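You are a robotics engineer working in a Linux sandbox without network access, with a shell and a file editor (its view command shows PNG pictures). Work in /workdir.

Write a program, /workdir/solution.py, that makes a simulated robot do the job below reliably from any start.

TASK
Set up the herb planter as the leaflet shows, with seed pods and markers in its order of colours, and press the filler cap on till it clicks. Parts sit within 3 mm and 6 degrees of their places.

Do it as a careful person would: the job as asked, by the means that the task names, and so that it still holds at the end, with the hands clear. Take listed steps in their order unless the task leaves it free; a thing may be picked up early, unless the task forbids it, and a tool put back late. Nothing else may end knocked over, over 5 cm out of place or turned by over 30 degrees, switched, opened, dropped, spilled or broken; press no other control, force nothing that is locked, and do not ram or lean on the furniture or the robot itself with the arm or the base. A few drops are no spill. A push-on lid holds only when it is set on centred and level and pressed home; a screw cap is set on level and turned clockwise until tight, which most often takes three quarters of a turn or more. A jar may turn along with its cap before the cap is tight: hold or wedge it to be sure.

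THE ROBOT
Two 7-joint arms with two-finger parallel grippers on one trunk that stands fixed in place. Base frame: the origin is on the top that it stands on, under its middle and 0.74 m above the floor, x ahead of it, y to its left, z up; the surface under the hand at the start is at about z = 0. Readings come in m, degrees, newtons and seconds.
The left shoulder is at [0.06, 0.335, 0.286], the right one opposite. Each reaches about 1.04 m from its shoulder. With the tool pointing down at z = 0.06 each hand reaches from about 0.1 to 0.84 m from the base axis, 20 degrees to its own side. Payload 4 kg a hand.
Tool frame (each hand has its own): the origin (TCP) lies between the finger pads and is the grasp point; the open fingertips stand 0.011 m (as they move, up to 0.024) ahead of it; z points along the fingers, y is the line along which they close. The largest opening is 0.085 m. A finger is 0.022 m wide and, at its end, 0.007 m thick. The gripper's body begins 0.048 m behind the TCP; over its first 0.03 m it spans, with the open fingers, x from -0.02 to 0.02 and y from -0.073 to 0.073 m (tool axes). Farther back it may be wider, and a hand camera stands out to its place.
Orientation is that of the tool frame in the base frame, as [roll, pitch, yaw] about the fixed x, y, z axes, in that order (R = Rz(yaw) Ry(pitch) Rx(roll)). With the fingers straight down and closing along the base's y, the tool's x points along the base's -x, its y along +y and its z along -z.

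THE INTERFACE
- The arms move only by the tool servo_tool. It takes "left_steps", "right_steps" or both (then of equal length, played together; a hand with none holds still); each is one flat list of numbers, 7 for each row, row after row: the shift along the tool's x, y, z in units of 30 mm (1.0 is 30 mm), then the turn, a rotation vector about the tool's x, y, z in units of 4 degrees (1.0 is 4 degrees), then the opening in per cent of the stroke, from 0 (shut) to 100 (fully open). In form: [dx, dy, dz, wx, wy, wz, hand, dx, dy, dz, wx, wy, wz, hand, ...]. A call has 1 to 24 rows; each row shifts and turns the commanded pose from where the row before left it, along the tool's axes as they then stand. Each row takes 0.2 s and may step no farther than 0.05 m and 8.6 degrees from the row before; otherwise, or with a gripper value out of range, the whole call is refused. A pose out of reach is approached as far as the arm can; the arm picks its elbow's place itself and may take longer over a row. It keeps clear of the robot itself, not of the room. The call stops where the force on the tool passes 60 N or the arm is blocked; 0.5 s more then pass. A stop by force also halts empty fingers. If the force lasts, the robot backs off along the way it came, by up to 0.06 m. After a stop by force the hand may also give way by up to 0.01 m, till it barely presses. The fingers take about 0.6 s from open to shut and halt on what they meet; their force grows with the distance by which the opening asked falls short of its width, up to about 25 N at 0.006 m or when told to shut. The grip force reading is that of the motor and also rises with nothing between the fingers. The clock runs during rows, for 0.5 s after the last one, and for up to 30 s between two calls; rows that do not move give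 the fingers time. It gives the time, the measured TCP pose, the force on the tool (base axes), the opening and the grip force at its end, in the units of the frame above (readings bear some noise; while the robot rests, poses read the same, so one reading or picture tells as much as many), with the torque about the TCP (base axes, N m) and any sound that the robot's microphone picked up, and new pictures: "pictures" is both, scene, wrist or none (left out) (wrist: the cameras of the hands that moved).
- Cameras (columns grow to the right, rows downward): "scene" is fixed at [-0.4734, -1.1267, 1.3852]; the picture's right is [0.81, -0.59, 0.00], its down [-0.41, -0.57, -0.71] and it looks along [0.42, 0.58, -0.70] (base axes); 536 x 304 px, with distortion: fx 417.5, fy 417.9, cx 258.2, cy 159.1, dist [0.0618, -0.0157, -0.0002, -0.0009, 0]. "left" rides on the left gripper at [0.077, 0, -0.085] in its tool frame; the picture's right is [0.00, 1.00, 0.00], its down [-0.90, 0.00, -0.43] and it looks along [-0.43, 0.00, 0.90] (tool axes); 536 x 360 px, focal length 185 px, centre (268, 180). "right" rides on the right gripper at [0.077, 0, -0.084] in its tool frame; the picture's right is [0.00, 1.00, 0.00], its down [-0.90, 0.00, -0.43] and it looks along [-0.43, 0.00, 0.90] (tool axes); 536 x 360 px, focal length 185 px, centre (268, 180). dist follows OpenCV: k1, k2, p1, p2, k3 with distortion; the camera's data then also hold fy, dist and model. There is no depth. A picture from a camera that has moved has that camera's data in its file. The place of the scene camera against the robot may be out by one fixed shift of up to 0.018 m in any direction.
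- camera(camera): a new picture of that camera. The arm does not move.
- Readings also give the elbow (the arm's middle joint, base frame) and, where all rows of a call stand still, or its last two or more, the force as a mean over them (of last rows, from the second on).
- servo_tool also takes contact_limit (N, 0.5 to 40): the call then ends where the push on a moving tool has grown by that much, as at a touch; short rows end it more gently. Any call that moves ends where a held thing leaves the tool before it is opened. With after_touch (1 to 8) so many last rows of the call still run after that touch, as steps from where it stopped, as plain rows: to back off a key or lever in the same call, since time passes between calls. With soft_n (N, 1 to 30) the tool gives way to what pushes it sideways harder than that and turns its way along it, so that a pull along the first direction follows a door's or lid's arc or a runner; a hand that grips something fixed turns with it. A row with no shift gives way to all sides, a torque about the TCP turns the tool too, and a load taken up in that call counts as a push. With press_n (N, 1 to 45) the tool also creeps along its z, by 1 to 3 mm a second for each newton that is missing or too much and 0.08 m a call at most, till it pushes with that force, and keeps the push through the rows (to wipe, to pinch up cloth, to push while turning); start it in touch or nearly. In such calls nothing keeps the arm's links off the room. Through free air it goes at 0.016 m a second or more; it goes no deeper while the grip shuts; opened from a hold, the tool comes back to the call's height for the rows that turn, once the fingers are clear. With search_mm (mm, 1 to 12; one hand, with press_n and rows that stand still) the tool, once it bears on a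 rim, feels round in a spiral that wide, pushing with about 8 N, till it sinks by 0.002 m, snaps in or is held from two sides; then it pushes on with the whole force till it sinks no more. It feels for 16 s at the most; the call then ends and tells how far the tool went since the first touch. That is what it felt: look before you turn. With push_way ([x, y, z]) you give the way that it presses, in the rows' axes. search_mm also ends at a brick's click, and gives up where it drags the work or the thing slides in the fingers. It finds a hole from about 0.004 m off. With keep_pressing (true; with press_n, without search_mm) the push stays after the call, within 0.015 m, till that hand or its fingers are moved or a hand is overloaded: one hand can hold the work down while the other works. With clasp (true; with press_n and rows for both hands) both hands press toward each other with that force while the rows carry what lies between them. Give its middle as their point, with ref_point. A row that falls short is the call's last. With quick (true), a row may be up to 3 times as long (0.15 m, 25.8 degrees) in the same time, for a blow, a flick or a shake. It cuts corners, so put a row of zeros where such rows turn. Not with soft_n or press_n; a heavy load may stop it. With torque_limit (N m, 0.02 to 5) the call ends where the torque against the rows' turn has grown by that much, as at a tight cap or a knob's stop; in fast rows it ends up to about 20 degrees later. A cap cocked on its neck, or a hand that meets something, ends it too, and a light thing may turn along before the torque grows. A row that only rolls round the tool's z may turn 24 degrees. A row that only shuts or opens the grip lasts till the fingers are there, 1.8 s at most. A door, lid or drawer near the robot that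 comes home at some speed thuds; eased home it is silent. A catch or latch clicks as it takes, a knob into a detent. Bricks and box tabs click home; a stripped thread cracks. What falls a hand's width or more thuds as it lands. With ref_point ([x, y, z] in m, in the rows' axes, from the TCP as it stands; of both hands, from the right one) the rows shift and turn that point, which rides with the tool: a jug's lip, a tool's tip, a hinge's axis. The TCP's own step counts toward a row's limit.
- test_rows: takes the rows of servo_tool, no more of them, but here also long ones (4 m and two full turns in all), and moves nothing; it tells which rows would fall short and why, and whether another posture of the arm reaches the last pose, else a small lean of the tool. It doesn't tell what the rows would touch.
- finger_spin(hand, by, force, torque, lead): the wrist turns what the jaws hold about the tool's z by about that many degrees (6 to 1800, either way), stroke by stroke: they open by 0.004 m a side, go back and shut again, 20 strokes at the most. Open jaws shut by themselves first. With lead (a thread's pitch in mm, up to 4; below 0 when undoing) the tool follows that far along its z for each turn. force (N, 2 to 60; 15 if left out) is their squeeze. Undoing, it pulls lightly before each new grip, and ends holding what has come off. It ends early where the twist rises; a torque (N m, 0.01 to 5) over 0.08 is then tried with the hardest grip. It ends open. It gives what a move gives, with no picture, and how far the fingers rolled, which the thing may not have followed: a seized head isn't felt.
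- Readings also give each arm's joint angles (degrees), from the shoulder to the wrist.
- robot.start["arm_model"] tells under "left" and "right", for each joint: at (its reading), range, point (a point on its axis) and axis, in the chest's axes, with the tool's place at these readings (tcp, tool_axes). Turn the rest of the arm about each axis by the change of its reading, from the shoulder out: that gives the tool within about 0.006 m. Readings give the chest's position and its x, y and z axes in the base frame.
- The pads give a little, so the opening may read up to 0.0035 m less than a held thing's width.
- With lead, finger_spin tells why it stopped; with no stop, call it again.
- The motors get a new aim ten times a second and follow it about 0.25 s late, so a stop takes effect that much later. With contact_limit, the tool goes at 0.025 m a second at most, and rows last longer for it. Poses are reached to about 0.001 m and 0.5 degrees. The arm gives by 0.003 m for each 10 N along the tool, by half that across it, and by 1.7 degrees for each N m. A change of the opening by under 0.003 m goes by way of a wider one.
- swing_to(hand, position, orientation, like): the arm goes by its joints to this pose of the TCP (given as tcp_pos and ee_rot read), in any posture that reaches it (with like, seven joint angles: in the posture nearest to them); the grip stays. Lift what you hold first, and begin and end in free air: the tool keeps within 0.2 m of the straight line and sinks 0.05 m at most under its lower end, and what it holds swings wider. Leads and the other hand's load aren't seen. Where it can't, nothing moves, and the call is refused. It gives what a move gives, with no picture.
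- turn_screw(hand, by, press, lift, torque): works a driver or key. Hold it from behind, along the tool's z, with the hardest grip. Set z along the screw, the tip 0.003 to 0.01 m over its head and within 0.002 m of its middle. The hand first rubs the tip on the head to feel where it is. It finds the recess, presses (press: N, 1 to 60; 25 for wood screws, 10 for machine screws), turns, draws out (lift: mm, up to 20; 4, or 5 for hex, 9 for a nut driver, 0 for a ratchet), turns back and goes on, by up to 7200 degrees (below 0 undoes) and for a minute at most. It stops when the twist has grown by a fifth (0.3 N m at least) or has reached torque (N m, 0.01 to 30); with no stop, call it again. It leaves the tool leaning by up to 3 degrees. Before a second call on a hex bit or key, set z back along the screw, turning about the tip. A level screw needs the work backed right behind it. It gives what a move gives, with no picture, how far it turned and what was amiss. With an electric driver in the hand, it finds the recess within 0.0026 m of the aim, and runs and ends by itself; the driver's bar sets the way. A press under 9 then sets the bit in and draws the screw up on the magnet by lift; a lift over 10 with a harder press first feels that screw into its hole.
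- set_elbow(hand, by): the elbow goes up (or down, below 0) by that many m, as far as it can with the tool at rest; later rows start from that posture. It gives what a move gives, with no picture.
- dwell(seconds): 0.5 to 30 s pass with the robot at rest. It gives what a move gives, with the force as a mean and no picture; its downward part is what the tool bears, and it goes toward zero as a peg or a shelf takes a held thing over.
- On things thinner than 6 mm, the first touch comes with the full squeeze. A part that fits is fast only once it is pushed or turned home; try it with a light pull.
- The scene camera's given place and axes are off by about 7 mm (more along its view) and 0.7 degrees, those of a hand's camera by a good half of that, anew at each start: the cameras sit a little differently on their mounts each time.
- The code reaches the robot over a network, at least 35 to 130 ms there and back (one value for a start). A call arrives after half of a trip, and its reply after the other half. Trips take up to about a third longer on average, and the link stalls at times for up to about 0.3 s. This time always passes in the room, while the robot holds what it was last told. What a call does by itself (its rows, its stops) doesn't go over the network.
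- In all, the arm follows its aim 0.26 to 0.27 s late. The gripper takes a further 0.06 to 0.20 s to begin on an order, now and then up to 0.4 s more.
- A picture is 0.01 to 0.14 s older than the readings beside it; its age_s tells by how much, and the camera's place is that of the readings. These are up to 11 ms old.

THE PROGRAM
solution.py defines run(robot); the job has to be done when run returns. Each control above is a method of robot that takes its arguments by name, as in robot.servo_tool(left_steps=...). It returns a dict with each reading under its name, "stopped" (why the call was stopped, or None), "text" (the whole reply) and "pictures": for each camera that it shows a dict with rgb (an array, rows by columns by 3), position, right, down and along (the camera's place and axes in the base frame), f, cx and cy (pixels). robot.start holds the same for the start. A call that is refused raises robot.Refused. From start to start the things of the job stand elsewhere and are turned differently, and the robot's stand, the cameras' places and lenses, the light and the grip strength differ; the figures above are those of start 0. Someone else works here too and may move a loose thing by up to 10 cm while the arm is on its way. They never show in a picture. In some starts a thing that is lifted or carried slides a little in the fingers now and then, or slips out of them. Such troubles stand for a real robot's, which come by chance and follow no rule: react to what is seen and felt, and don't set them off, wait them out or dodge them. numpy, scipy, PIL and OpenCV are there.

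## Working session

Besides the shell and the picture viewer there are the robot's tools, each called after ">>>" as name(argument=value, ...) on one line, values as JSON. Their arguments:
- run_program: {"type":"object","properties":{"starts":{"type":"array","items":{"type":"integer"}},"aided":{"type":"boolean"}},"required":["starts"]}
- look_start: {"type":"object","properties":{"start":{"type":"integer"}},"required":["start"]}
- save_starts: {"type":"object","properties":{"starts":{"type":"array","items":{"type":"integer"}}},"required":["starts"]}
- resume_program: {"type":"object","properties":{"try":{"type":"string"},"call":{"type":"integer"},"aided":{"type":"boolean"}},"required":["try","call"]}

Start 0 reads:
t: 0.0
left_tcp_pos: [0.3912, 0.5086, 0.3155]
left_ee_rot: [180.0, 0.0, -180.0]
left_force: [-0.7, 0.0, 1.3]
left_wrist_torque: [0.0, 0.02, 0.03]
left_gripper_width: 0.0851
left_grip_force: 0.0
left_joint angles: [-5.1, 9.9, 28.3, 94.9, -4.8, 76.4, -145.9]
left_elbow: [0.1333, 0.3443, 0.7016]
right_tcp_pos: [0.3759, 0.0191, 0.323]
right_ee_rot: [-180.0, 0.0, -180.0]
right_force: [-0.5, 1.0, -0.1]
right_wrist_torque: [0.02, -0.02, 0.0]
right_gripper_width: 0.0851
right_grip_force: 0.1
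right_joint angles: [49.7, 22.2, 3.0, 75.7, -1.2, 82.2, 133.3]
right_elbow: [0.1663, -0.2114, 0.676]
chest position: [-0.0, 0.0001, 0.2857]
chest axes: [[1.0, 0.0, 0.0], [0.0, 1.0, 0.0], [0.0, 0.0, 1.0]]
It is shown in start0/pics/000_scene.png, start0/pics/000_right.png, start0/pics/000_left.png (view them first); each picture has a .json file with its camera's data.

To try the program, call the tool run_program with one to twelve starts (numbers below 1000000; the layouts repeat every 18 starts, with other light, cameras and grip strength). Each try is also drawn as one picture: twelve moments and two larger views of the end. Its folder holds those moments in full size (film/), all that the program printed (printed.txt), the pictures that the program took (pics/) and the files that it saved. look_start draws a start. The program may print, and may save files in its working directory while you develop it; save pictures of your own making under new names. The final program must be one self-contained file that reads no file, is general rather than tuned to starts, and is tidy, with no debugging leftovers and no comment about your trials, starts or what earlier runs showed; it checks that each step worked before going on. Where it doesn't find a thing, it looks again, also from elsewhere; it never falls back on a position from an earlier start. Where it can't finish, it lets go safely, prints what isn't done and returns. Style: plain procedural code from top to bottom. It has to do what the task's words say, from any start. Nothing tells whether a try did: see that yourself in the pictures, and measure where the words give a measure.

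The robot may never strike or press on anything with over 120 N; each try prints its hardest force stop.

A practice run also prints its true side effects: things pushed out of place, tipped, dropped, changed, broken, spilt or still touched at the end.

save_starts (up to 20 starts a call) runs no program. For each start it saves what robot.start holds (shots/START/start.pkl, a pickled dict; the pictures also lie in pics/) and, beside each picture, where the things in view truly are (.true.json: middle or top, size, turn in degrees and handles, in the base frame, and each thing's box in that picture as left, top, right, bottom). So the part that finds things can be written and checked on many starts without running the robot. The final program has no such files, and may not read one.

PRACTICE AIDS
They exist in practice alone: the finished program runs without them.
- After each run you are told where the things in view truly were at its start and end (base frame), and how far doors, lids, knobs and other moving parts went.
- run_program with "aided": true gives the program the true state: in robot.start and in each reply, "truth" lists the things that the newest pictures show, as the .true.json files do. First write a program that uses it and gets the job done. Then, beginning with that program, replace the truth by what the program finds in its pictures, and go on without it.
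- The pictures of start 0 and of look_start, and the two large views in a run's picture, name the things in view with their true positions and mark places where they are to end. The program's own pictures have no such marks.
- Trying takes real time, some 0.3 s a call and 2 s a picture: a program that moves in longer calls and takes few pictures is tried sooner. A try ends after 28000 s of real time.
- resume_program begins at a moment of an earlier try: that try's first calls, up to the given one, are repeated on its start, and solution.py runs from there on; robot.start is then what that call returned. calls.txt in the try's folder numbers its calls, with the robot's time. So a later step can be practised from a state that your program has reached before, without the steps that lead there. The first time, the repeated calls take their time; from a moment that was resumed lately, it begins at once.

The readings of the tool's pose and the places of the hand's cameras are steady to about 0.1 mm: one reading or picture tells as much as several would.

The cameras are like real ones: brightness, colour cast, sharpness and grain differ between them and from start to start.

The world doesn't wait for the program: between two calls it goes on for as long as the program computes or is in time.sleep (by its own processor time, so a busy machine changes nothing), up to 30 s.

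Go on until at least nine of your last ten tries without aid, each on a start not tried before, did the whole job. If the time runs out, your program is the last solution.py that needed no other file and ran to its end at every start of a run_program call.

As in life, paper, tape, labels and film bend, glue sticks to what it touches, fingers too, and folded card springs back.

```bash
cd /workdir; ls -laR . | head -50; cat start0/pics/*.json; nproc; free -g; python3 -V
```

```text
.:
total 16
drwxr-xr-x  4 agent agent 4096 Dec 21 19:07 .
drwxr-xr-x 22 root  root  4096 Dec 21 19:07 ..
drwxr-xr-x  2 agent agent 4096 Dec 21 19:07 pics
drwxr-xr-x  3 agent agent 4096 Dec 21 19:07 start0

./pics:
total 8
drwxr-xr-x 2 agent agent 4096 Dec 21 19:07 .
drwxr-xr-x 4 agent agent 4096 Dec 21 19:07 ..

./start0:
total 12
drwxr-xr-x 3 agent agent 4096 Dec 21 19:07 .
drwxr-xr-x 4 agent agent 4096 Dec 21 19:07 ..
drwxr-xr-x 2 agent agent 4096 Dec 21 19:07 pics

./start0/pics:
total 780
drwxr-xr-x 2 agent agent   4096 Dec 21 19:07 .
drwxr-xr-x 3 agent agent   4096 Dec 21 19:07 ..
-rw-r--r-- 1 agent agent    197 Jan  1  1970 000_left.json
-rw-r--r-- 1 agent agent 244492 Jan  1  1970 000_left.png
-rw-r--r-- 1 agent agent    197 Jan  1  1970 000_right.json
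-rw-r--r-- 1 agent agent 287606 Jan  1  1970 000_right.png
-rw-r--r-- 1 agent agent    280 Jan  1  1970 000_scene.json
-rw-r--r-- 1 agent agent 240335 Jan  1  1970 000_scene.png
{"position": [0.3146, 0.5088, 0.4003], "right": [0.0012, 1.0, -0.0009], "down": [0.9026, -0.0008, 0.4306], "along": [0.4306, -0.0013, -0.9026], "f": 184.8, "cx": 268.0, "cy": 180.0, "age_s": 0.036}{"position": [0.2981, 0.0205, 0.4079], "right": [0.0009, 1.0, -0.0004], "down": [0.9024, -0.0007, 0.4308], "along": [0.4308, -0.0007, -0.9024], "f": 184.8, "cx": 268.0, "cy": 180.0, "age_s": 0.039}{"position": [-0.4734, -1.1267, 1.3852], "right": [0.8106, -0.5857, 0.0], "down": [-0.4101, -0.5676, -0.7139], "along": [0.4181, 0.5786, -0.7003], "f": 417.5, "cx": 258.2, "cy": 159.1, "fy": 417.9, "dist": [0.0618, -0.0157, -0.0002, -0.0009, 0], "model": "radial", "age_s": 0.083}2
               total        used        free      shared  buff/cache   available
Mem:               3           0           3           0           0           3
Swap:              0           0           0
Python 3.13.15
```

View /workdir/start0/pics/000_scene.png

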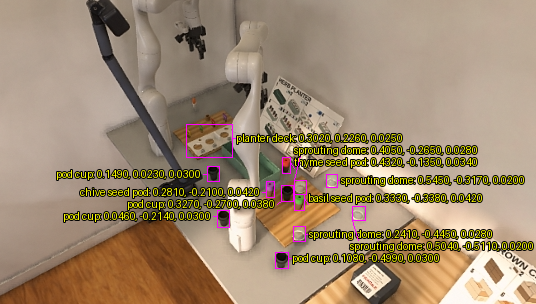

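View /workdir/start0/pics/000_right.png

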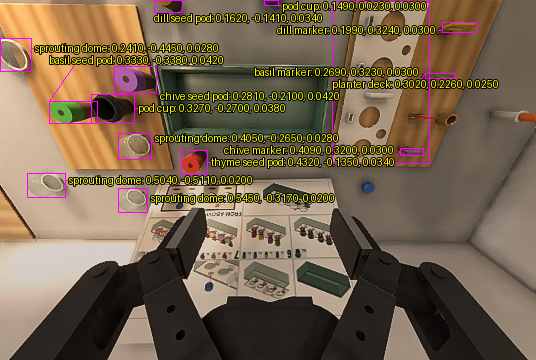

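View /workdir/start0/pics/000_left.png

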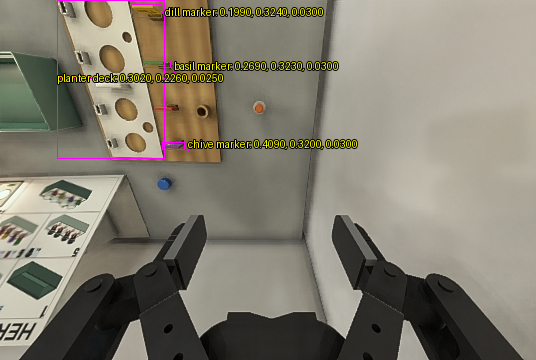

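>>> save_starts(starts=[0,1,2,3,4,5,6,7,8,9,10,11,12,13,14,15,16,17])

```text
shots/0: start.pkl, pics/000_scene.true.json, pics/000_right.true.json, pics/000_left.true.json
shots/1: start.pkl, pics/000_scene.true.json, pics/000_right.true.json, pics/000_left.true.json
shots/2: start.pkl, pics/000_scene.true.json, pics/000_right.true.json, pics/000_left.true.json
shots/3: start.pkl, pics/000_scene.true.json, pics/000_right.true.json, pics/000_left.true.json
shots/4: start.pkl, pics/000_scene.true.json, pics/000_right.true.json, pics/000_left.true.json
shots/5: start.pkl, pics/000_scene.true.json, pics/000_right.true.json, pics/000_left.true.json
shots/6: start.pkl, pics/000_scene.true.json, pics/000_right.true.json, pics/000_left.true.json
shots/7: start.pkl, pics/000_scene.true.json, pics/000_right.true.json, pics/000_left.true.json
shots/8: start.pkl, pics/000_scene.true.json, pics/000_right.true.json, pics/000_left.true.json
shots/9: start.pkl, pics/000_scene.true.json, pics/000_right.true.json, pics/000_left.true.json
shots/10: start.pkl, pics/000_scene.true.json, pics/000_right.true.json, pics/000_left.true.json
shots/11: start.pkl, pics/000_scene.true.json, pics/000_right.true.json, pics/000_left.true.json
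shots/12: start.pkl, pics/000_scene.true.json, pics/000_right.true.json, pics/000_left.true.json
shots/13: start.pkl, pics/000_scene.true.json, pics/000_right.true.json, pics/000_left.true.json
shots/14: start.pkl, pics/000_scene.true.json, pics/000_right.true.json, pics/000_left.true.json
shots/15: start.pkl, pics/000_scene.true.json, pics/000_right.true.json, pics/000_left.true.json
shots/16: start.pkl, pics/000_scene.true.json, pics/000_right.true.json, pics/000_left.true.json
shots/17: start.pkl, pics/000_scene.true.json, pics/000_right.true.json, pics/000_left.true.json
```

>>> look_start(start=1)

```text
t: 0.0
left_tcp_pos: [0.5216, 0.3484, 0.3018]
left_ee_rot: [180.0, 0.1, 180.0]
left_force: [-0.5, 0.3, 0.8]
left_wrist_torque: [0.02, 0.0, 0.01]
left_gripper_width: 0.0852
left_grip_force: 0.2
left_joint angles: [30.6, 26.7, 52.3, 82.0, -21.1, 81.5, -158.2]
left_elbow: [0.2311, 0.2367, 0.6607]
right_tcp_pos: [0.3737, -0.0435, 0.3313]
right_ee_rot: [180.0, 0.0, -180.0]
right_force: [0.3, 0.2, -0.1]
right_wrist_torque: [-0.02, 0.01, 0.02]
right_gripper_width: 0.0853
right_grip_force: 0.1
right_joint angles: [34.3, 16.3, -10.8, 83.0, 3.1, 80.9, 134.8]
right_elbow: [0.1621, -0.2684, 0.6899]
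chest position: [-0.0001, -0.0001, 0.2858]
chest axes: [[1.0, 0.0, 0.0], [0.0, 1.0, 0.0], [0.0, 0.0, 1.0]]
pictures: runs/002_start1/pics/000_scene.png, runs/002_start1/pics/000_right.png, runs/002_start1/pics/000_left.png
```

```bash
cd /workdir; ls shots/0 shots/0/pics; for f in shots/0/pics/*.true.json; do echo $f; cat $f; echo; done; python3 -c "
import pickle
s=pickle.load(open('shots/0/start.pkl','rb'))
for k,v in s.items():
    if k!='pictures': print(k, v)
print({k:{kk:(vv if kk!='rgb' else vv.shape) for kk,vv in v.items()} for k,v in s['pictures'].items()})
"; pip list 2>/dev/null
```

```text
shots/0:
pics
start.pkl

shots/0/pics:
000_left.json
000_left.png
000_left.true.json
000_right.json
000_right.png
000_right.true.json
000_scene.json
000_scene.png
000_scene.true.json
shots/0/pics/000_left.true.json
{"time_s": 0.0, "things": [{"name": "planter deck", "centre": [0.302, 0.226, 0.025], "size": [0.28, 0.11, 0.033], "yaw": -1.0, "tilt": 0, "foot_top_z": [0.008, 0.041], "box": [57, 0, 164, 158]}, {"name": "pod cup", "centre": [0.108, -0.499, 0.03], "size": [0.049, 0.049, 0.059], "yaw": 29.0, "tilt": 0, "foot_top_z": [0.0, 0.059]}, {"name": "basil seed pod", "centre": [0.333, -0.338, 0.042], "size": [0.035, 0.035, 0.068], "yaw": 68.0, "tilt": 0, "foot_top_z": [0.008, 0.076]}, {"name": "sprouting dome", "centre": [0.241, -0.445, 0.028], "size": [0.048, 0.048, 0.04], "yaw": -80.0, "tilt": 0, "foot_top_z": [0.008, 0.048]}, {"name": "basil marker", "centre": [0.269, 0.323, 0.03], "size": [0.032, 0.004, 0.043], "yaw": -91.0, "tilt": 0, "foot_top_z": [0.008, 0.051], "box": [143, 61, 170, 67]}, {"name": "pod cup", "centre": [0.046, -0.214, 0.03], "size": [0.049, 0.049, 0.059], "yaw": -127.0, "tilt": 0, "foot_top_z": [0.0, 0.059]}, {"name": "chive seed pod", "centre": [0.281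, -0.21, 0.042], "size": [0.035, 0.035, 0.068], "yaw": 79.0, "tilt": 0, "foot_top_z": [0.008, 0.076]}, {"name": "sprouting dome", "centre": [0.545, -0.317, 0.02], "size": [0.048, 0.048, 0.04], "yaw": -100.0, "tilt": 0, "foot_top_z": [0.0, 0.04]}, {"name": "chive marker", "centre": [0.409, 0.32, 0.03], "size": [0.032, 0.004, 0.043], "yaw": -91.0, "tilt": 0, "foot_top_z": [0.008, 0.051], "box": [162, 142, 184, 149]}, {"name": "pod cup", "centre": [0.149, 0.023, 0.03], "size": [0.049, 0.049, 0.059], "yaw": -122.0, "tilt": 0, "foot_top_z": [0.0, 0.059]}, {"name": "dill seed pod", "centre": [0.162, -0.141, 0.034], "size": [0.035, 0.035, 0.068], "yaw": 136.0, "tilt": 0, "foot_top_z": [0.0, 0.068]}, {"name": "sprouting dome", "centre": [0.504, -0.511, 0.02], "size": [0.048, 0.048, 0.04], "yaw": -29.0, "tilt": 0, "foot_top_z": [0.0, 0.04]}, {"name": "dill marker", "centre": [0.199, 0.324, 0.03], "size": [0.032, 0.004, 0.043], "yaw": -91.0, "tilt": 0, "foot_top_z": [0.008, 0.051], "box": [131, 4, 161, 17]}, {"name": "pod cup", "centre": [0.327, -0.27, 0.038], "size": [0.049, 0.049, 0.059], "yaw": -96.0, "tilt": 0, "foot_top_z": [0.008, 0.067]}, {"name": "thyme seed pod", "centre": [0.432, -0.135, 0.034], "size": [0.035, 0.035, 0.068], "yaw": -42.0, "tilt": 0, "foot_top_z": [0.0, 0.068]}, {"name": "sprouting dome", "centre": [0.405, -0.265, 0.028], "size": [0.048, 0.048, 0.04], "yaw": -116.0, "tilt": 0, "foot_top_z": [0.008, 0.048]}]}
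shots/0/pics/000_right.true.json
{"time_s": 0.0, "things": [{"name": "planter deck", "centre": [0.302, 0.226, 0.025], "size": [0.28, 0.11, 0.033], "yaw": -1.0, "tilt": 0, "foot_top_z": [0.008, 0.041], "box": [332, 1, 429, 163]}, {"name": "pod cup", "centre": [0.108, -0.499, 0.03], "size": [0.049, 0.049, 0.059], "yaw": 29.0, "tilt": 0, "foot_top_z": [0.0, 0.059]}, {"name": "basil seed pod", "centre": [0.333, -0.338, 0.042], "size": [0.035, 0.035, 0.068], "yaw": 68.0, "tilt": 0, "foot_top_z": [0.008, 0.076], "box": [49, 101, 97, 123]}, {"name": "sprouting dome", "centre": [0.241, -0.445, 0.028], "size": [0.048, 0.048, 0.04], "yaw": -80.0, "tilt": 0, "foot_top_z": [0.008, 0.048], "box": [0, 38, 31, 71]}, {"name": "basil marker", "centre": [0.269, 0.323, 0.03], "size": [0.032, 0.004, 0.043], "yaw": -91.0, "tilt": 0, "foot_top_z": [0.008, 0.051], "box": [425, 73, 455, 78]}, {"name": "pod cup", "centre": [0.046, -0.214, 0.03], "size": [0.049, 0.049, 0.059], "yaw": -127.0, "tilt": 0, "foot_top_z": [0.0, 0.059]}, {"name": "chive seed pod", "centre": [0.281, -0.21, 0.042], "size": [0.035, 0.035, 0.068], "yaw": 79.0, "tilt": 0, "foot_top_z": [0.008, 0.076], "box": [114, 66, 156, 92]}, {"name": "sprouting dome", "centre": [0.545, -0.317, 0.02], "size": [0.048, 0.048, 0.04], "yaw": -100.0, "tilt": 0, "foot_top_z": [0.0, 0.04], "box": [118, 188, 147, 212]}, {"name": "chive marker", "centre": [0.409, 0.32, 0.03], "size": [0.032, 0.004, 0.043], "yaw": -91.0, "tilt": 0, "foot_top_z": [0.008, 0.051], "box": [400, 148, 423, 155]}, {"name": "pod cup", "centre": [0.149, 0.023, 0.03], "size": [0.049, 0.049, 0.059], "yaw": -122.0, "tilt": 0, "foot_top_z": [0.0, 0.059], "box": [264, 0, 278, 5]}, {"name": "dill seed pod", "centre": [0.162, -0.141, 0.034], "size": [0.035, 0.035, 0.068], "yaw": 136.0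, "tilt": 0, "foot_top_z": [0.0, 0.068], "box": [154, 0, 182, 12]}, {"name": "sprouting dome", "centre": [0.504, -0.511, 0.02], "size": [0.048, 0.048, 0.04], "yaw": -29.0, "tilt": 0, "foot_top_z": [0.0, 0.04], "box": [27, 173, 65, 197]}, {"name": "dill marker", "centre": [0.199, 0.324, 0.03], "size": [0.032, 0.004, 0.043], "yaw": -91.0, "tilt": 0, "foot_top_z": [0.008, 0.051], "box": [442, 22, 476, 32]}, {"name": "pod cup", "centre": [0.327, -0.27, 0.038], "size": [0.049, 0.049, 0.059], "yaw": -96.0, "tilt": 0, "foot_top_z": [0.008, 0.067], "box": [91, 94, 134, 123]}, {"name": "thyme seed pod", "centre": [0.432, -0.135, 0.034], "size": [0.035, 0.035, 0.068], "yaw": -42.0, "tilt": 0, "foot_top_z": [0.0, 0.068], "box": [181, 150, 207, 174]}, {"name": "sprouting dome", "centre": [0.405, -0.265, 0.028], "size": [0.048, 0.048, 0.04], "yaw": -116.0, "tilt": 0, "foot_top_z": [0.008, 0.048], "box": [118, 133, 151, 159]}]}
shots/0/pics/000_scene.true.json
{"time_s": 0.0, "things": [{"name": "planter deck", "centre": [0.302, 0.226, 0.025], "size": [0.28, 0.11, 0.033], "yaw": -1.0, "tilt": 0, "foot_top_z": [0.008, 0.041], "box": [186, 124, 232, 157]}, {"name": "pod cup", "centre": [0.108, -0.499, 0.03], "size": [0.049, 0.049, 0.059], "yaw": 29.0, "tilt": 0, "foot_top_z": [0.0, 0.059], "box": [275, 252, 288, 268]}, {"name": "basil seed pod", "centre": [0.333, -0.338, 0.042], "size": [0.035, 0.035, 0.068], "yaw": 68.0, "tilt": 0, "foot_top_z": [0.008, 0.076], "box": [294, 194, 304, 210]}, {"name": "sprouting dome", "centre": [0.241, -0.445, 0.028], "size": [0.048, 0.048, 0.04], "yaw": -80.0, "tilt": 0, "foot_top_z": [0.008, 0.048], "box": [293, 226, 305, 241]}, {"name": "basil marker", "centre": [0.269, 0.323, 0.03], "size": [0.032, 0.004, 0.043], "yaw": -91.0, "tilt": 0, "foot_top_z":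 [0.008, 0.051]}, {"name": "pod cup", "centre": [0.046, -0.214, 0.03], "size": [0.049, 0.049, 0.059], "yaw": -127.0, "tilt": 0, "foot_top_z": [0.0, 0.059], "box": [217, 210, 229, 227]}, {"name": "chive seed pod", "centre": [0.281, -0.21, 0.042], "size": [0.035, 0.035, 0.068], "yaw": 79.0, "tilt": 0, "foot_top_z": [0.008, 0.076], "box": [266, 181, 274, 197]}, {"name": "sprouting dome", "centre": [0.545, -0.317, 0.02], "size": [0.048, 0.048, 0.04], "yaw": -100.0, "tilt": 0, "foot_top_z": [0.0, 0.04], "box": [326, 174, 337, 187]}, {"name": "chive marker", "centre": [0.409, 0.32, 0.03], "size": [0.032, 0.004, 0.043], "yaw": -91.0, "tilt": 0, "foot_top_z": [0.008, 0.051]}, {"name": "pod cup", "centre": [0.149, 0.023, 0.03], "size": [0.049, 0.049, 0.059], "yaw": -122.0, "tilt": 0, "foot_top_z": [0.0, 0.059], "box": [207, 166, 219, 181]}, {"name": "dill seed pod", "centre": [0.162, -0.141, 0.034], "size": [0.035, 0.035, 0.068], "yaw": 136.0, "tilt": 0, "foot_top_z": [0.0, 0.068]}, {"name": "sprouting dome", "centre": [0.504, -0.511, 0.02], "size": [0.048, 0.048, 0.04], "yaw": -29.0, "tilt": 0, "foot_top_z": [0.0, 0.04], "box": [352, 206, 365, 220]}, {"name": "dill marker", "centre": [0.199, 0.324, 0.03], "size": [0.032, 0.004, 0.043], "yaw": -91.0, "tilt": 0, "foot_top_z": [0.008, 0.051]}, {"name": "pod cup", "centre": [0.327, -0.27, 0.038], "size": [0.049, 0.049, 0.059], "yaw": -96.0, "tilt": 0, "foot_top_z": [0.008, 0.067], "box": [281, 185, 293, 201]}, {"name": "thyme seed pod", "centre": [0.432, -0.135, 0.034], "size": [0.035, 0.035, 0.068], "yaw": -42.0, "tilt": 0, "foot_top_z": [0.0, 0.068], "box": [282, 157, 290, 173]}, {"name": "sprouting dome", "centre": [0.405, -0.265, 0.028], "size": [0.048, 0.048, 0.04], "yaw": -116.0, "tilt": 0, "foot_top_z": [0.008, 0.048], "box":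 [294, 180, 306, 194]}]}
stopped None
text t: 0.0
left_tcp_pos: [0.3912, 0.5086, 0.3155]
left_ee_rot: [180.0, 0.0, -180.0]
left_force: [-0.7, 0.0, 1.3]
left_wrist_torque: [0.0, 0.02, 0.03]
left_gripper_width: 0.0851
left_grip_force: 0.0
left_joint angles: [-5.1, 9.9, 28.3, 94.9, -4.8, 76.4, -145.9]
left_elbow: [0.1333, 0.3443, 0.7016]
right_tcp_pos: [0.3759, 0.0191, 0.323]
right_ee_rot: [-180.0, 0.0, -180.0]
right_force: [-0.5, 1.0, -0.1]
right_wrist_torque: [0.02, -0.02, 0.0]
right_gripper_width: 0.0851
right_grip_force: 0.1
right_joint angles: [49.7, 22.2, 3.0, 75.7, -1.2, 82.2, 133.3]
right_elbow: [0.1663, -0.2114, 0.676]
chest position: [-0.0, 0.0001, 0.2857]
chest axes: [[1.0, 0.0, 0.0], [0.0, 1.0, 0.0], [0.0, 0.0, 1.0]]
t 0.0
left_tcp_pos [0.3912, 0.5086, 0.3155]
left_ee_rot [180.0, 0.0, -180.0]
left_force [-0.7, 0.0, 1.3]
left_wrist_torque [0.0, 0.02, 0.03]
left_gripper_width 0.0851
left_grip_force 0.0
left_joint angles [-5.1, 9.9, 28.3, 94.9, -4.8, 76.4, -145.9]
left_elbow [0.1333, 0.3443, 0.7016]
right_tcp_pos [0.3759, 0.0191, 0.323]
right_ee_rot [-180.0, 0.0, -180.0]
right_force [-0.5, 1.0, -0.1]
right_wrist_torque [0.02, -0.02, 0.0]
right_gripper_width 0.0851
right_grip_force 0.1
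right_joint angles [49.7, 22.2, 3.0, 75.7, -1.2, 82.2, 133.3]
right_elbow [0.1663, -0.2114, 0.676]
chest position [-0.0, 0.0001, 0.2857]
chest axes [[1.0, 0.0, 0.0], [0.0, 1.0, 0.0], [0.0, 0.0, 1.0]]
arm_model {'left': {'at': [-5.06, 9.94, 28.32, 94.91, -4.84, 76.37, -145.85], 'range': [[-175.0, 175.0], [-126.0, 126.0], [-175.0, 175.0], [2.0, 145.0], [-175.0, 175.0], [-117.0, 117.0], [-175.0, 175.0]], 'point': [[0.06, 0.33, -0.1283], [0.0595, 0.3354, 0.0], [0.0951, 0.3449, 0.2073], [0.1348, 0.3428, 0.414], [0.3058, 0.4512, 0.3643], [0.3911, 0.5088, 0.3393], [0.3912, 0.5086, 0.1719]], 'axis': [[0.0, 0.0, -1.0], [-0.0881, 0.9961, 0.0], [0.1719, 0.0152, 0.985], [-0.543, 0.8358, 0.0819], [0.8042, 0.5456, -0.2357], [-0.5614, 0.8275, -0.0001], [0.0001, -0.0001, -1.0]], 'slides': [False, False, False, False, False, False, False], 'tcp': [0.3912, 0.5086, 0.0298], 'tool_axes': [[-1.0, -0.0001, -0.0001], [-0.0001, 1.0, -0.0001], [0.0001, -0.0001, -1.0]]}, 'right': {'at': [49.68, 22.17, 3.03, 75.69, -1.15, 82.16, 133.29], 'range': [[-175.0, 175.0], [-126.0, 126.0], [-175.0, 175.0], [2.0, 145.0], [-175.0, 175.0], [-117.0, 117.0], [-175.0, 175.0]], 'point': [[0.06, -0.33, -0.1283], [0.0641, -0.3335, 0.0], [0.1203, -0.2771, 0.1949], [0.1671, -0.2122, 0.3896], [0.304, -0.0575, 0.361], [0.3758, 0.019, 0.3466], [0.3757, 0.0191, 0.1791]], 'axis': [[0.0, 0.0, 1.0], [-0.7624, 0.6471, 0.0], [-0.2442, -0.2877, -0.9261], [-0.7296, 0.6835, -0.02], [-0.6793, -0.7211, 0.1363], [-0.7279, 0.6857, 0.0], [-0.0002, -0.0001, 1.0]], 'slides': [False, False, False, False, False, False, False], 'tcp': [0.3758, 0.0191, 0.0371], 'tool_axes': [[-1.0, 0.0, -0.0002], [0.0, 1.0, 0.0001], [0.0002, 0.0001, -1.0]]}}
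{'scene': {'position': array([-0.4734, -1.1267,  1.3852]), 'right': array([ 0.8106, -0.5857,  0.    ]), 'down': array([-0.4101, -0.5676, -0.7139]), 'along': array([ 0.4181,  0.5786, -0.7003]), 'f': 417.5, 'cx': 258.2, 'cy': 159.1, 'fy': 417.9, 'dist': array([ 0.0618, -0.0157, -0.0002, -0.0009,  0.    ]), 'model': 'radial', 'age_s': 0.083, 'rgb': (304, 536, 3)}, 'right': {'position': array([0.2981, 0.0205, 0.4079]), 'right': array([ 9.e-04,  1.e+00, -4.e-04]), 'down': array([ 9.024e-01, -7.000e-04,  4.308e-01]), 'along': array([ 4.308e-01, -7.000e-04, -9.024e-01]), 'f': 184.8, 'cx': 268.0, 'cy': 180.0, 'age_s': 0.039, 'rgb': (360, 536, 3)}, 'left': {'position': array([0.3146, 0.5088, 0.4003]), 'right': array([ 1.2e-03,  1.0e+00, -9.0e-04]), 'down': array([ 9.026e-01, -8.000e-04,  4.306e-01]), 'along': array([ 0.4306, -0.0013, -0.9026]), 'f': 184.8, 'cx': 268.0, 'cy': 180.0, 'age_s': 0.036, 'rgb': (360, 536, 3)}}
```

```bash
cd /workdir; mkdir -p tmp; cat > mont.py <<'E'
import sys,cv2,numpy as np
def mont(files,out,cols=2,scale=1,flip=False):
    ims=[]
    for f in files:
        im=cv2.imread(f) if isinstance(f,str) else f
        if flip: im=im[::-1,::-1]
        im=cv2.resize(im,None,fx=scale,fy=scale,interpolation=cv2.INTER_CUBIC if scale>=1 else cv2.INTER_AREA)
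        ims.append(im)
    h=max(i.shape[0] for i in ims);w=max(i.shape[1] for i in ims)
    rows=(len(ims)+cols-1)//cols
    M=np.zeros((rows*h,cols*w,3),np.uint8)
    for k,i in enumerate(ims):
        M[(k//cols)*h:(k//cols)*h+i.shape[0],(k%cols)*w:(k%cols)*w+i.shape[1]]=i
    cv2.imwrite(out,M)
if __name__=='__main__':
    out,cols,scale,flip=sys.argv[1],int(sys.argv[2]),float(sys.argv[3]),int(sys.argv[4])
    mont(sys.argv[5:],out,cols,scale,flip)
E
python3 mont.py tmp/a.png 3 1 0 shots/{0,1,2,3,4,5,6,7,8,9,10,11}/pics/000_scene.png; python3 mont.py tmp/b.png 1 3 1 shots/0/pics/000_right.png; python3 -c "import numpy,scipy,cv2,PIL;print(numpy.__version__,scipy.__version__,cv2.__version__,PIL.__version__)"; python3 -c "import matplotlib"; python3 -c "import mujoco"
```

```text
2.3.5 1.16.1 4.12.0 12.3.0Traceback (most recent call last):
  File "<string>", line 1, in <module>
    import matplotlib
ModuleNotFoundError: No module named 'matplotlib'
```

View /workdir/tmp/a.png

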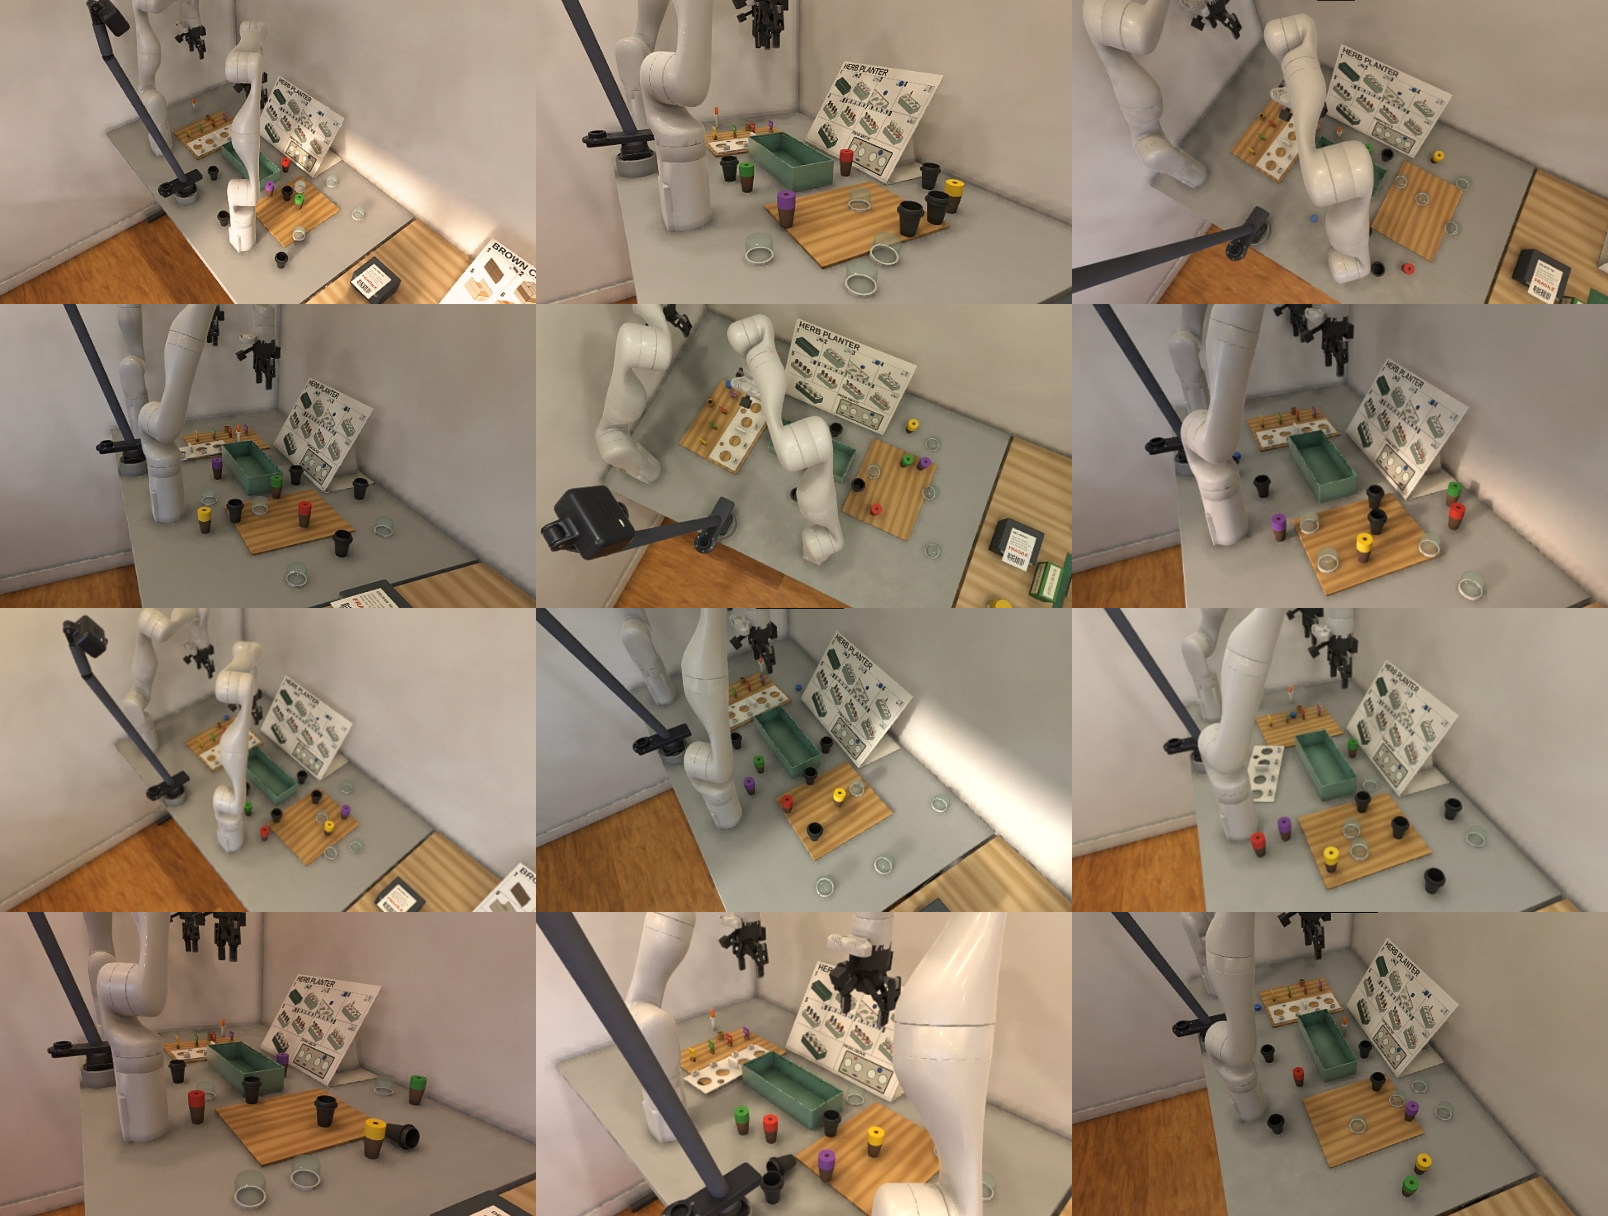

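View /workdir/tmp/b.png

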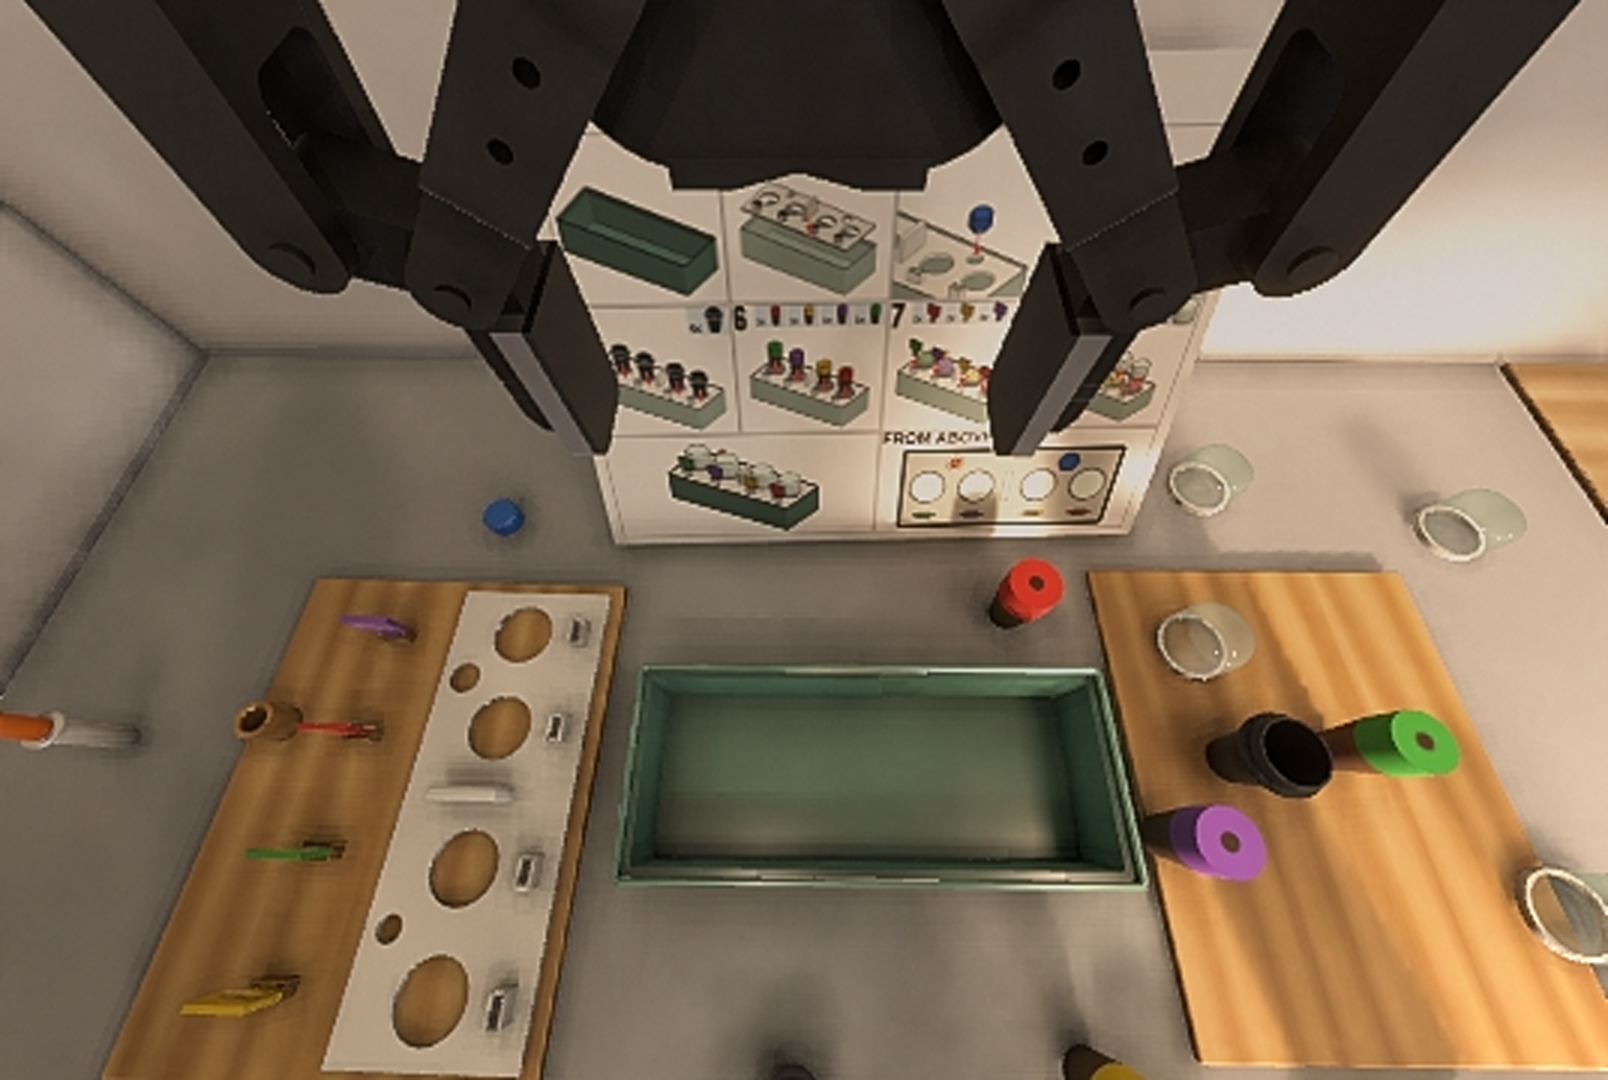

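```bash
cd /workdir; python3 - <<'E'
import json,pickle
for s in range(18):
    th={}
    allt=[]
    for c in ['scene','left','right']:
        for t in json.load(open(f'shots/{s}/pics/000_{c}.true.json'))['things']:
            k=(t['name'],tuple(t['centre']))
            th[k]=t
    st=pickle.load(open(f'shots/{s}/start.pkl','rb'))
    print('---',s,st['left_tcp_pos'],st['right_tcp_pos'])
    for k in sorted(th):
        t=th[k]
        ex={a:b for a,b in t.items() if a not in('name','centre','size','yaw','tilt','foot_top_z','box')}
        if s<3 or t['tilt']!=0 or not any(w in t['name'] for w in ('seed pod','pod cup','dome','marker')):
            print('  ',t['name'],t['centre'],t['size'],t['yaw'],t['tilt'],t['foot_top_z'],ex or '')
E
```

```text
--- 0 [0.3912, 0.5086, 0.3155] [0.3759, 0.0191, 0.323]
   basil marker [0.269, 0.323, 0.03] [0.032, 0.004, 0.043] -91.0 0 [0.008, 0.051] 
   basil seed pod [0.333, -0.338, 0.042] [0.035, 0.035, 0.068] 68.0 0 [0.008, 0.076] 
   chive marker [0.409, 0.32, 0.03] [0.032, 0.004, 0.043] -91.0 0 [0.008, 0.051] 
   chive seed pod [0.281, -0.21, 0.042] [0.035, 0.035, 0.068] 79.0 0 [0.008, 0.076] 
   dill marker [0.199, 0.324, 0.03] [0.032, 0.004, 0.043] -91.0 0 [0.008, 0.051] 
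   dill seed pod [0.162, -0.141, 0.034] [0.035, 0.035, 0.068] 136.0 0 [0.0, 0.068] 
   planter deck [0.302, 0.226, 0.025] [0.28, 0.11, 0.033] -1.0 0 [0.008, 0.041] 
   pod cup [0.046, -0.214, 0.03] [0.049, 0.049, 0.059] -127.0 0 [0.0, 0.059] 
   pod cup [0.108, -0.499, 0.03] [0.049, 0.049, 0.059] 29.0 0 [0.0, 0.059] 
   pod cup [0.149, 0.023, 0.03] [0.049, 0.049, 0.059] -122.0 0 [0.0, 0.059] 
   pod cup [0.327, -0.27, 0.038] [0.049, 0.049, 0.059] -96.0 0 [0.008, 0.067] 
   sprouting dome [0.241, -0.445, 0.028] [0.048, 0.048, 0.04] -80.0 0 [0.008, 0.048] 
   sprouting dome [0.405, -0.265, 0.028] [0.048, 0.048, 0.04] -116.0 0 [0.008, 0.048] 
   sprouting dome [0.504, -0.511, 0.02] [0.048, 0.048, 0.04] -29.0 0 [0.0, 0.04] 
   sprouting dome [0.545, -0.317, 0.02] [0.048, 0.048, 0.04] -100.0 0 [0.0, 0.04] 
   thyme seed pod [0.432, -0.135, 0.034] [0.035, 0.035, 0.068] -42.0 0 [0.0, 0.068] 
--- 1 [0.5216, 0.3484, 0.3018] [0.3737, -0.0435, 0.3313]
   basil marker [0.332, 0.171, 0.03] [0.032, 0.004, 0.043] -90.0 0 [0.008, 0.051] 
   basil seed pod [0.217, -0.255, 0.034] [0.035, 0.035, 0.068] 46.0 0 [0.0, 0.068] 
   chive marker [0.472, 0.171, 0.03] [0.032, 0.004, 0.043] -90.0 0 [0.008, 0.051] 
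   chive seed pod [0.222, -0.457, 0.042] [0.035, 0.035, 0.068] 1.0 0 [0.008, 0.076] 
   dill marker [0.262, 0.171, 0.03] [0.032, 0.004, 0.043] -90.0 0 [0.008, 0.051] 
   dill seed pod [0.575, -0.55, 0.034] [0.035, 0.035, 0.068] 164.0 0 [0.0, 0.068] 
   planter deck [0.367, 0.075, 0.025] [0.28, 0.11, 0.033] 0.0 0 [0.008, 0.041] 
   pod cup [0.202, -0.17, 0.03] [0.049, 0.049, 0.059] 82.0 0 [0.0, 0.059] 
   pod cup [0.417, -0.586, 0.038] [0.049, 0.049, 0.059] -138.0 0 [0.008, 0.067] 
   pod cup [0.499, -0.576, 0.038] [0.049, 0.049, 0.059] -16.0 0 [0.008, 0.067] 
   pod cup [0.629, -0.437, 0.03] [0.049, 0.049, 0.059] -25.0 0 [0.0, 0.059] 
   sprouting dome [0.139, -0.52, 0.02] [0.048, 0.048, 0.04] 162.0 0 [0.0, 0.04] 
   sprouting dome [0.248, -0.661, 0.02] [0.048, 0.048, 0.04] -90.0 0 [0.0, 0.04] 
   sprouting dome [0.329, -0.624, 0.024] [0.048, 0.048, 0.04] -159.0 10 [-0.001, 0.049] 
   sprouting dome [0.4, -0.458, 0.028] [0.048, 0.048, 0.04] -150.0 0 [0.008, 0.048] 
   thyme seed pod [0.491, -0.278, 0.034] [0.035, 0.035, 0.068] 35.0 0 [0.0, 0.068] 
--- 2 [0.5099, 0.3858, 0.3144] [0.3762, -0.0099, 0.3389]
   basil marker [0.314, 0.182, 0.03] [0.032, 0.004, 0.043] -93.0 0 [0.008, 0.051] 
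   basil seed pod [0.468, -0.209, 0.034] [0.035, 0.035, 0.068] -150.0 0 [0.0, 0.068] 
   chive marker [0.454, 0.174, 0.03] [0.032, 0.004, 0.043] -93.0 0 [0.008, 0.051] 
   chive seed pod [0.168, -0.224, 0.034] [0.035, 0.035, 0.068] -159.0 0 [0.0, 0.068] 
   dill marker [0.244, 0.186, 0.03] [0.032, 0.004, 0.043] -93.0 0 [0.008, 0.051] 
   dill seed pod [0.572, -0.456, 0.034] [0.035, 0.035, 0.068] -94.0 0 [0.0, 0.068] 
   planter deck [0.343, 0.084, 0.025] [0.28, 0.11, 0.033] -3.0 0 [0.008, 0.041] 
   pod cup [0.1, -0.44, 0.03] [0.049, 0.049, 0.059] 89.0 0 [0.0, 0.059] 
   pod cup [0.19, -0.345, 0.03] [0.049, 0.049, 0.059] 158.0 0 [0.0, 0.059] 
   pod cup [0.246, -0.136, 0.03] [0.049, 0.049, 0.059] 40.0 0 [0.0, 0.059] 
   pod cup [0.488, -0.285, 0.03] [0.049, 0.049, 0.059] 101.0 0 [0.0, 0.059] 
   sprouting dome [0.36, -0.615, 0.025] [0.048, 0.048, 0.04] 62.0 13 [-0.002, 0.052] 
   sprouting dome [0.405, -0.477, 0.028] [0.048, 0.048, 0.04] -165.0 0 [0.008, 0.048] 
   sprouting dome [0.426, -0.379, 0.028] [0.048, 0.048, 0.04] 22.0 0 [0.008, 0.048] 
   sprouting dome [0.538, -0.587, 0.024] [0.048, 0.048, 0.04] 162.0 11 [-0.001, 0.05] 
   thyme seed pod [0.151, -0.526, 0.034] [0.035, 0.035, 0.068] -1.0 0 [0.0, 0.068] 
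--- 3 [0.396, 0.372, 0.3631] [0.4539, -0.0729, 0.29]
   planter deck [0.213, 0.067, 0.024] [0.28, 0.11, 0.033] -1.0 3 [0.0, 0.049] 
--- 4 [0.4784, 0.3785, 0.2761] [0.376, 0.0068, 0.3104]
   planter deck [0.33, 0.094, 0.025] [0.28, 0.11, 0.033] -4.0 0 [0.008, 0.041] 
   sprouting dome [0.406, -0.61, 0.026] [0.048, 0.048, 0.04] -40.0 16 [-0.003, 0.054] 
--- 5 [0.4931, 0.3872, 0.2637] [0.4549, -0.0693, 0.2934]
   planter deck [0.367, 0.075, 0.025] [0.28, 0.11, 0.033] 0.0 0 [0.008, 0.041] 
--- 6 [0.4208, 0.3446, 0.2668] [0.3723, -0.0544, 0.2952]
   planter deck [0.354, 0.073, 0.025] [0.28, 0.11, 0.033] -1.0 0 [0.008, 0.041] 
   sprouting dome [0.325, -0.621, 0.024] [0.048, 0.048, 0.04] -145.0 11 [-0.002, 0.05] 
--- 7 [0.4076, 0.3591, 0.2966] [0.3762, -0.0153, 0.2647]
   planter deck [0.357, 0.082, 0.025] [0.28, 0.11, 0.033] 5.0 0 [0.008, 0.041] 
--- 8 [0.5049, 0.3538, 0.2599] [0.4517, -0.0859, 0.2835]
   planter deck [0.169, -0.114, 0.021] [0.28, 0.11, 0.033] 68.0 2 [0.0, 0.041] 
--- 9 [0.3802, 0.3885, 0.3431] [0.3762, 0.0059, 0.3296]
   planter deck [0.367, 0.125, 0.025] [0.28, 0.11, 0.033] 0.0 0 [0.008, 0.041] 
   pod cup [0.501, -0.587, 0.02] [0.049, 0.049, 0.059] -175.0 78 [-0.016, 0.055] 
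--- 10 [0.4819, 0.5318, 0.2603] [0.3761, 0.0097, 0.3247]
   planter deck [0.33, 0.451, 0.025] [0.28, 0.11, 0.033] -177.0 0 [0.008, 0.041] 
   pod cup [0.171, 0.035, 0.02] [0.049, 0.049, 0.059] 129.0 78 [-0.016, 0.055] 
   sprouting dome [0.236, -0.215, 0.025] [0.048, 0.048, 0.04] 73.0 13 [-0.001, 0.051] 
--- 11 [0.4043, 0.3636, 0.3634] [0.3731, -0.0476, 0.3266]
   planter deck [0.367, 0.075, 0.025] [0.28, 0.11, 0.033] 0.0 0 [0.008, 0.041] 
--- 12 [0.4711, 0.3659, 0.2997] [0.4474, -0.1051, 0.2789]
   chive seed pod [0.172, -0.52, 0.016] [0.035, 0.035, 0.068] 91.0 83 [-0.009, 0.041] 
   dill seed pod [0.559, -0.434, 0.016] [0.035, 0.035, 0.068] 89.0 83 [-0.009, 0.041] 
   planter deck [0.367, 0.075, 0.025] [0.28, 0.11, 0.033] 0.0 0 [0.008, 0.041] 
--- 13 [0.4094, 0.4628, 0.3293] [0.3749, 0.0296, 0.3573]
   float gauge [0.234, 0.503, 0.041] [0.022, 0.022, 0.081] 90.0 0 [0.0, 0.081] 
   planter deck [0.304, 0.241, 0.025] [0.28, 0.11, 0.033] 3.0 0 [0.008, 0.041] 
--- 14 [0.4203, 0.4948, 0.3447] [0.3718, 0.0583, 0.3255]
   float gauge [0.418, 0.552, 0.041] [0.022, 0.022, 0.081] 62.0 0 [0.0, 0.081] 
   planter deck [0.365, 0.308, 0.025] [0.28, 0.11, 0.033] 1.0 0 [0.008, 0.041] 
   sprouting dome [0.21, -0.334, 0.026] [0.048, 0.048, 0.04] 149.0 16 [-0.003, 0.054] 
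   sprouting dome [0.546, -0.345, 0.024] [0.048, 0.048, 0.04] 130.0 10 [-0.002, 0.049] 
--- 15 [0.349, 0.4167, 0.35] [0.3759, 0.0212, 0.2627]
   planter deck [0.285, 0.139, 0.025] [0.28, 0.11, 0.033] -7.0 0 [0.008, 0.041] 
   sprouting dome [0.157, -0.364, 0.026] [0.048, 0.048, 0.04] 79.0 17 [-0.001, 0.053] 
   sprouting dome [0.388, -0.574, 0.024] [0.048, 0.048, 0.04] -36.0 10 [-0.002, 0.05] 
--- 16 [0.514, 0.3594, 0.2877] [0.3758, -0.0204, 0.3021]
   planter deck [0.367, 0.075, 0.025] [0.28, 0.11, 0.033] 0.0 0 [0.008, 0.041] 
   sprouting dome [0.341, -0.617, 0.025] [0.048, 0.048, 0.04] -100.0 12 [-0.001, 0.05] 
--- 17 [0.3877, 0.5308, 0.2985] [0.3696, 0.0709, 0.3486]
   filler cap [0.14, 0.15, 0.011] [0.028, 0.028, 0.021] -131.0 0 [0.0, 0.021] 
   float gauge [0.399, 0.388, 0.049] [0.022, 0.022, 0.081] -46.0 0 [0.008, 0.089] 
   planter deck [0.333, 0.198, 0.025] [0.28, 0.11, 0.033] -178.0 0 [0.008, 0.041] 
```

```bash
cd /workdir; python3 mont.py tmp/a.png 3 1 1 shots/{0,1,2,3,4,5,6,7,8,9,10,11}/pics/000_right.png; python3 mont.py tmp/b.png 3 1 0 shots/{12,13,14,15,16,17}/pics/000_scene.png shots/{12,13,14,15,16,17}/pics/000_right.png
```

```text
(no output)
```

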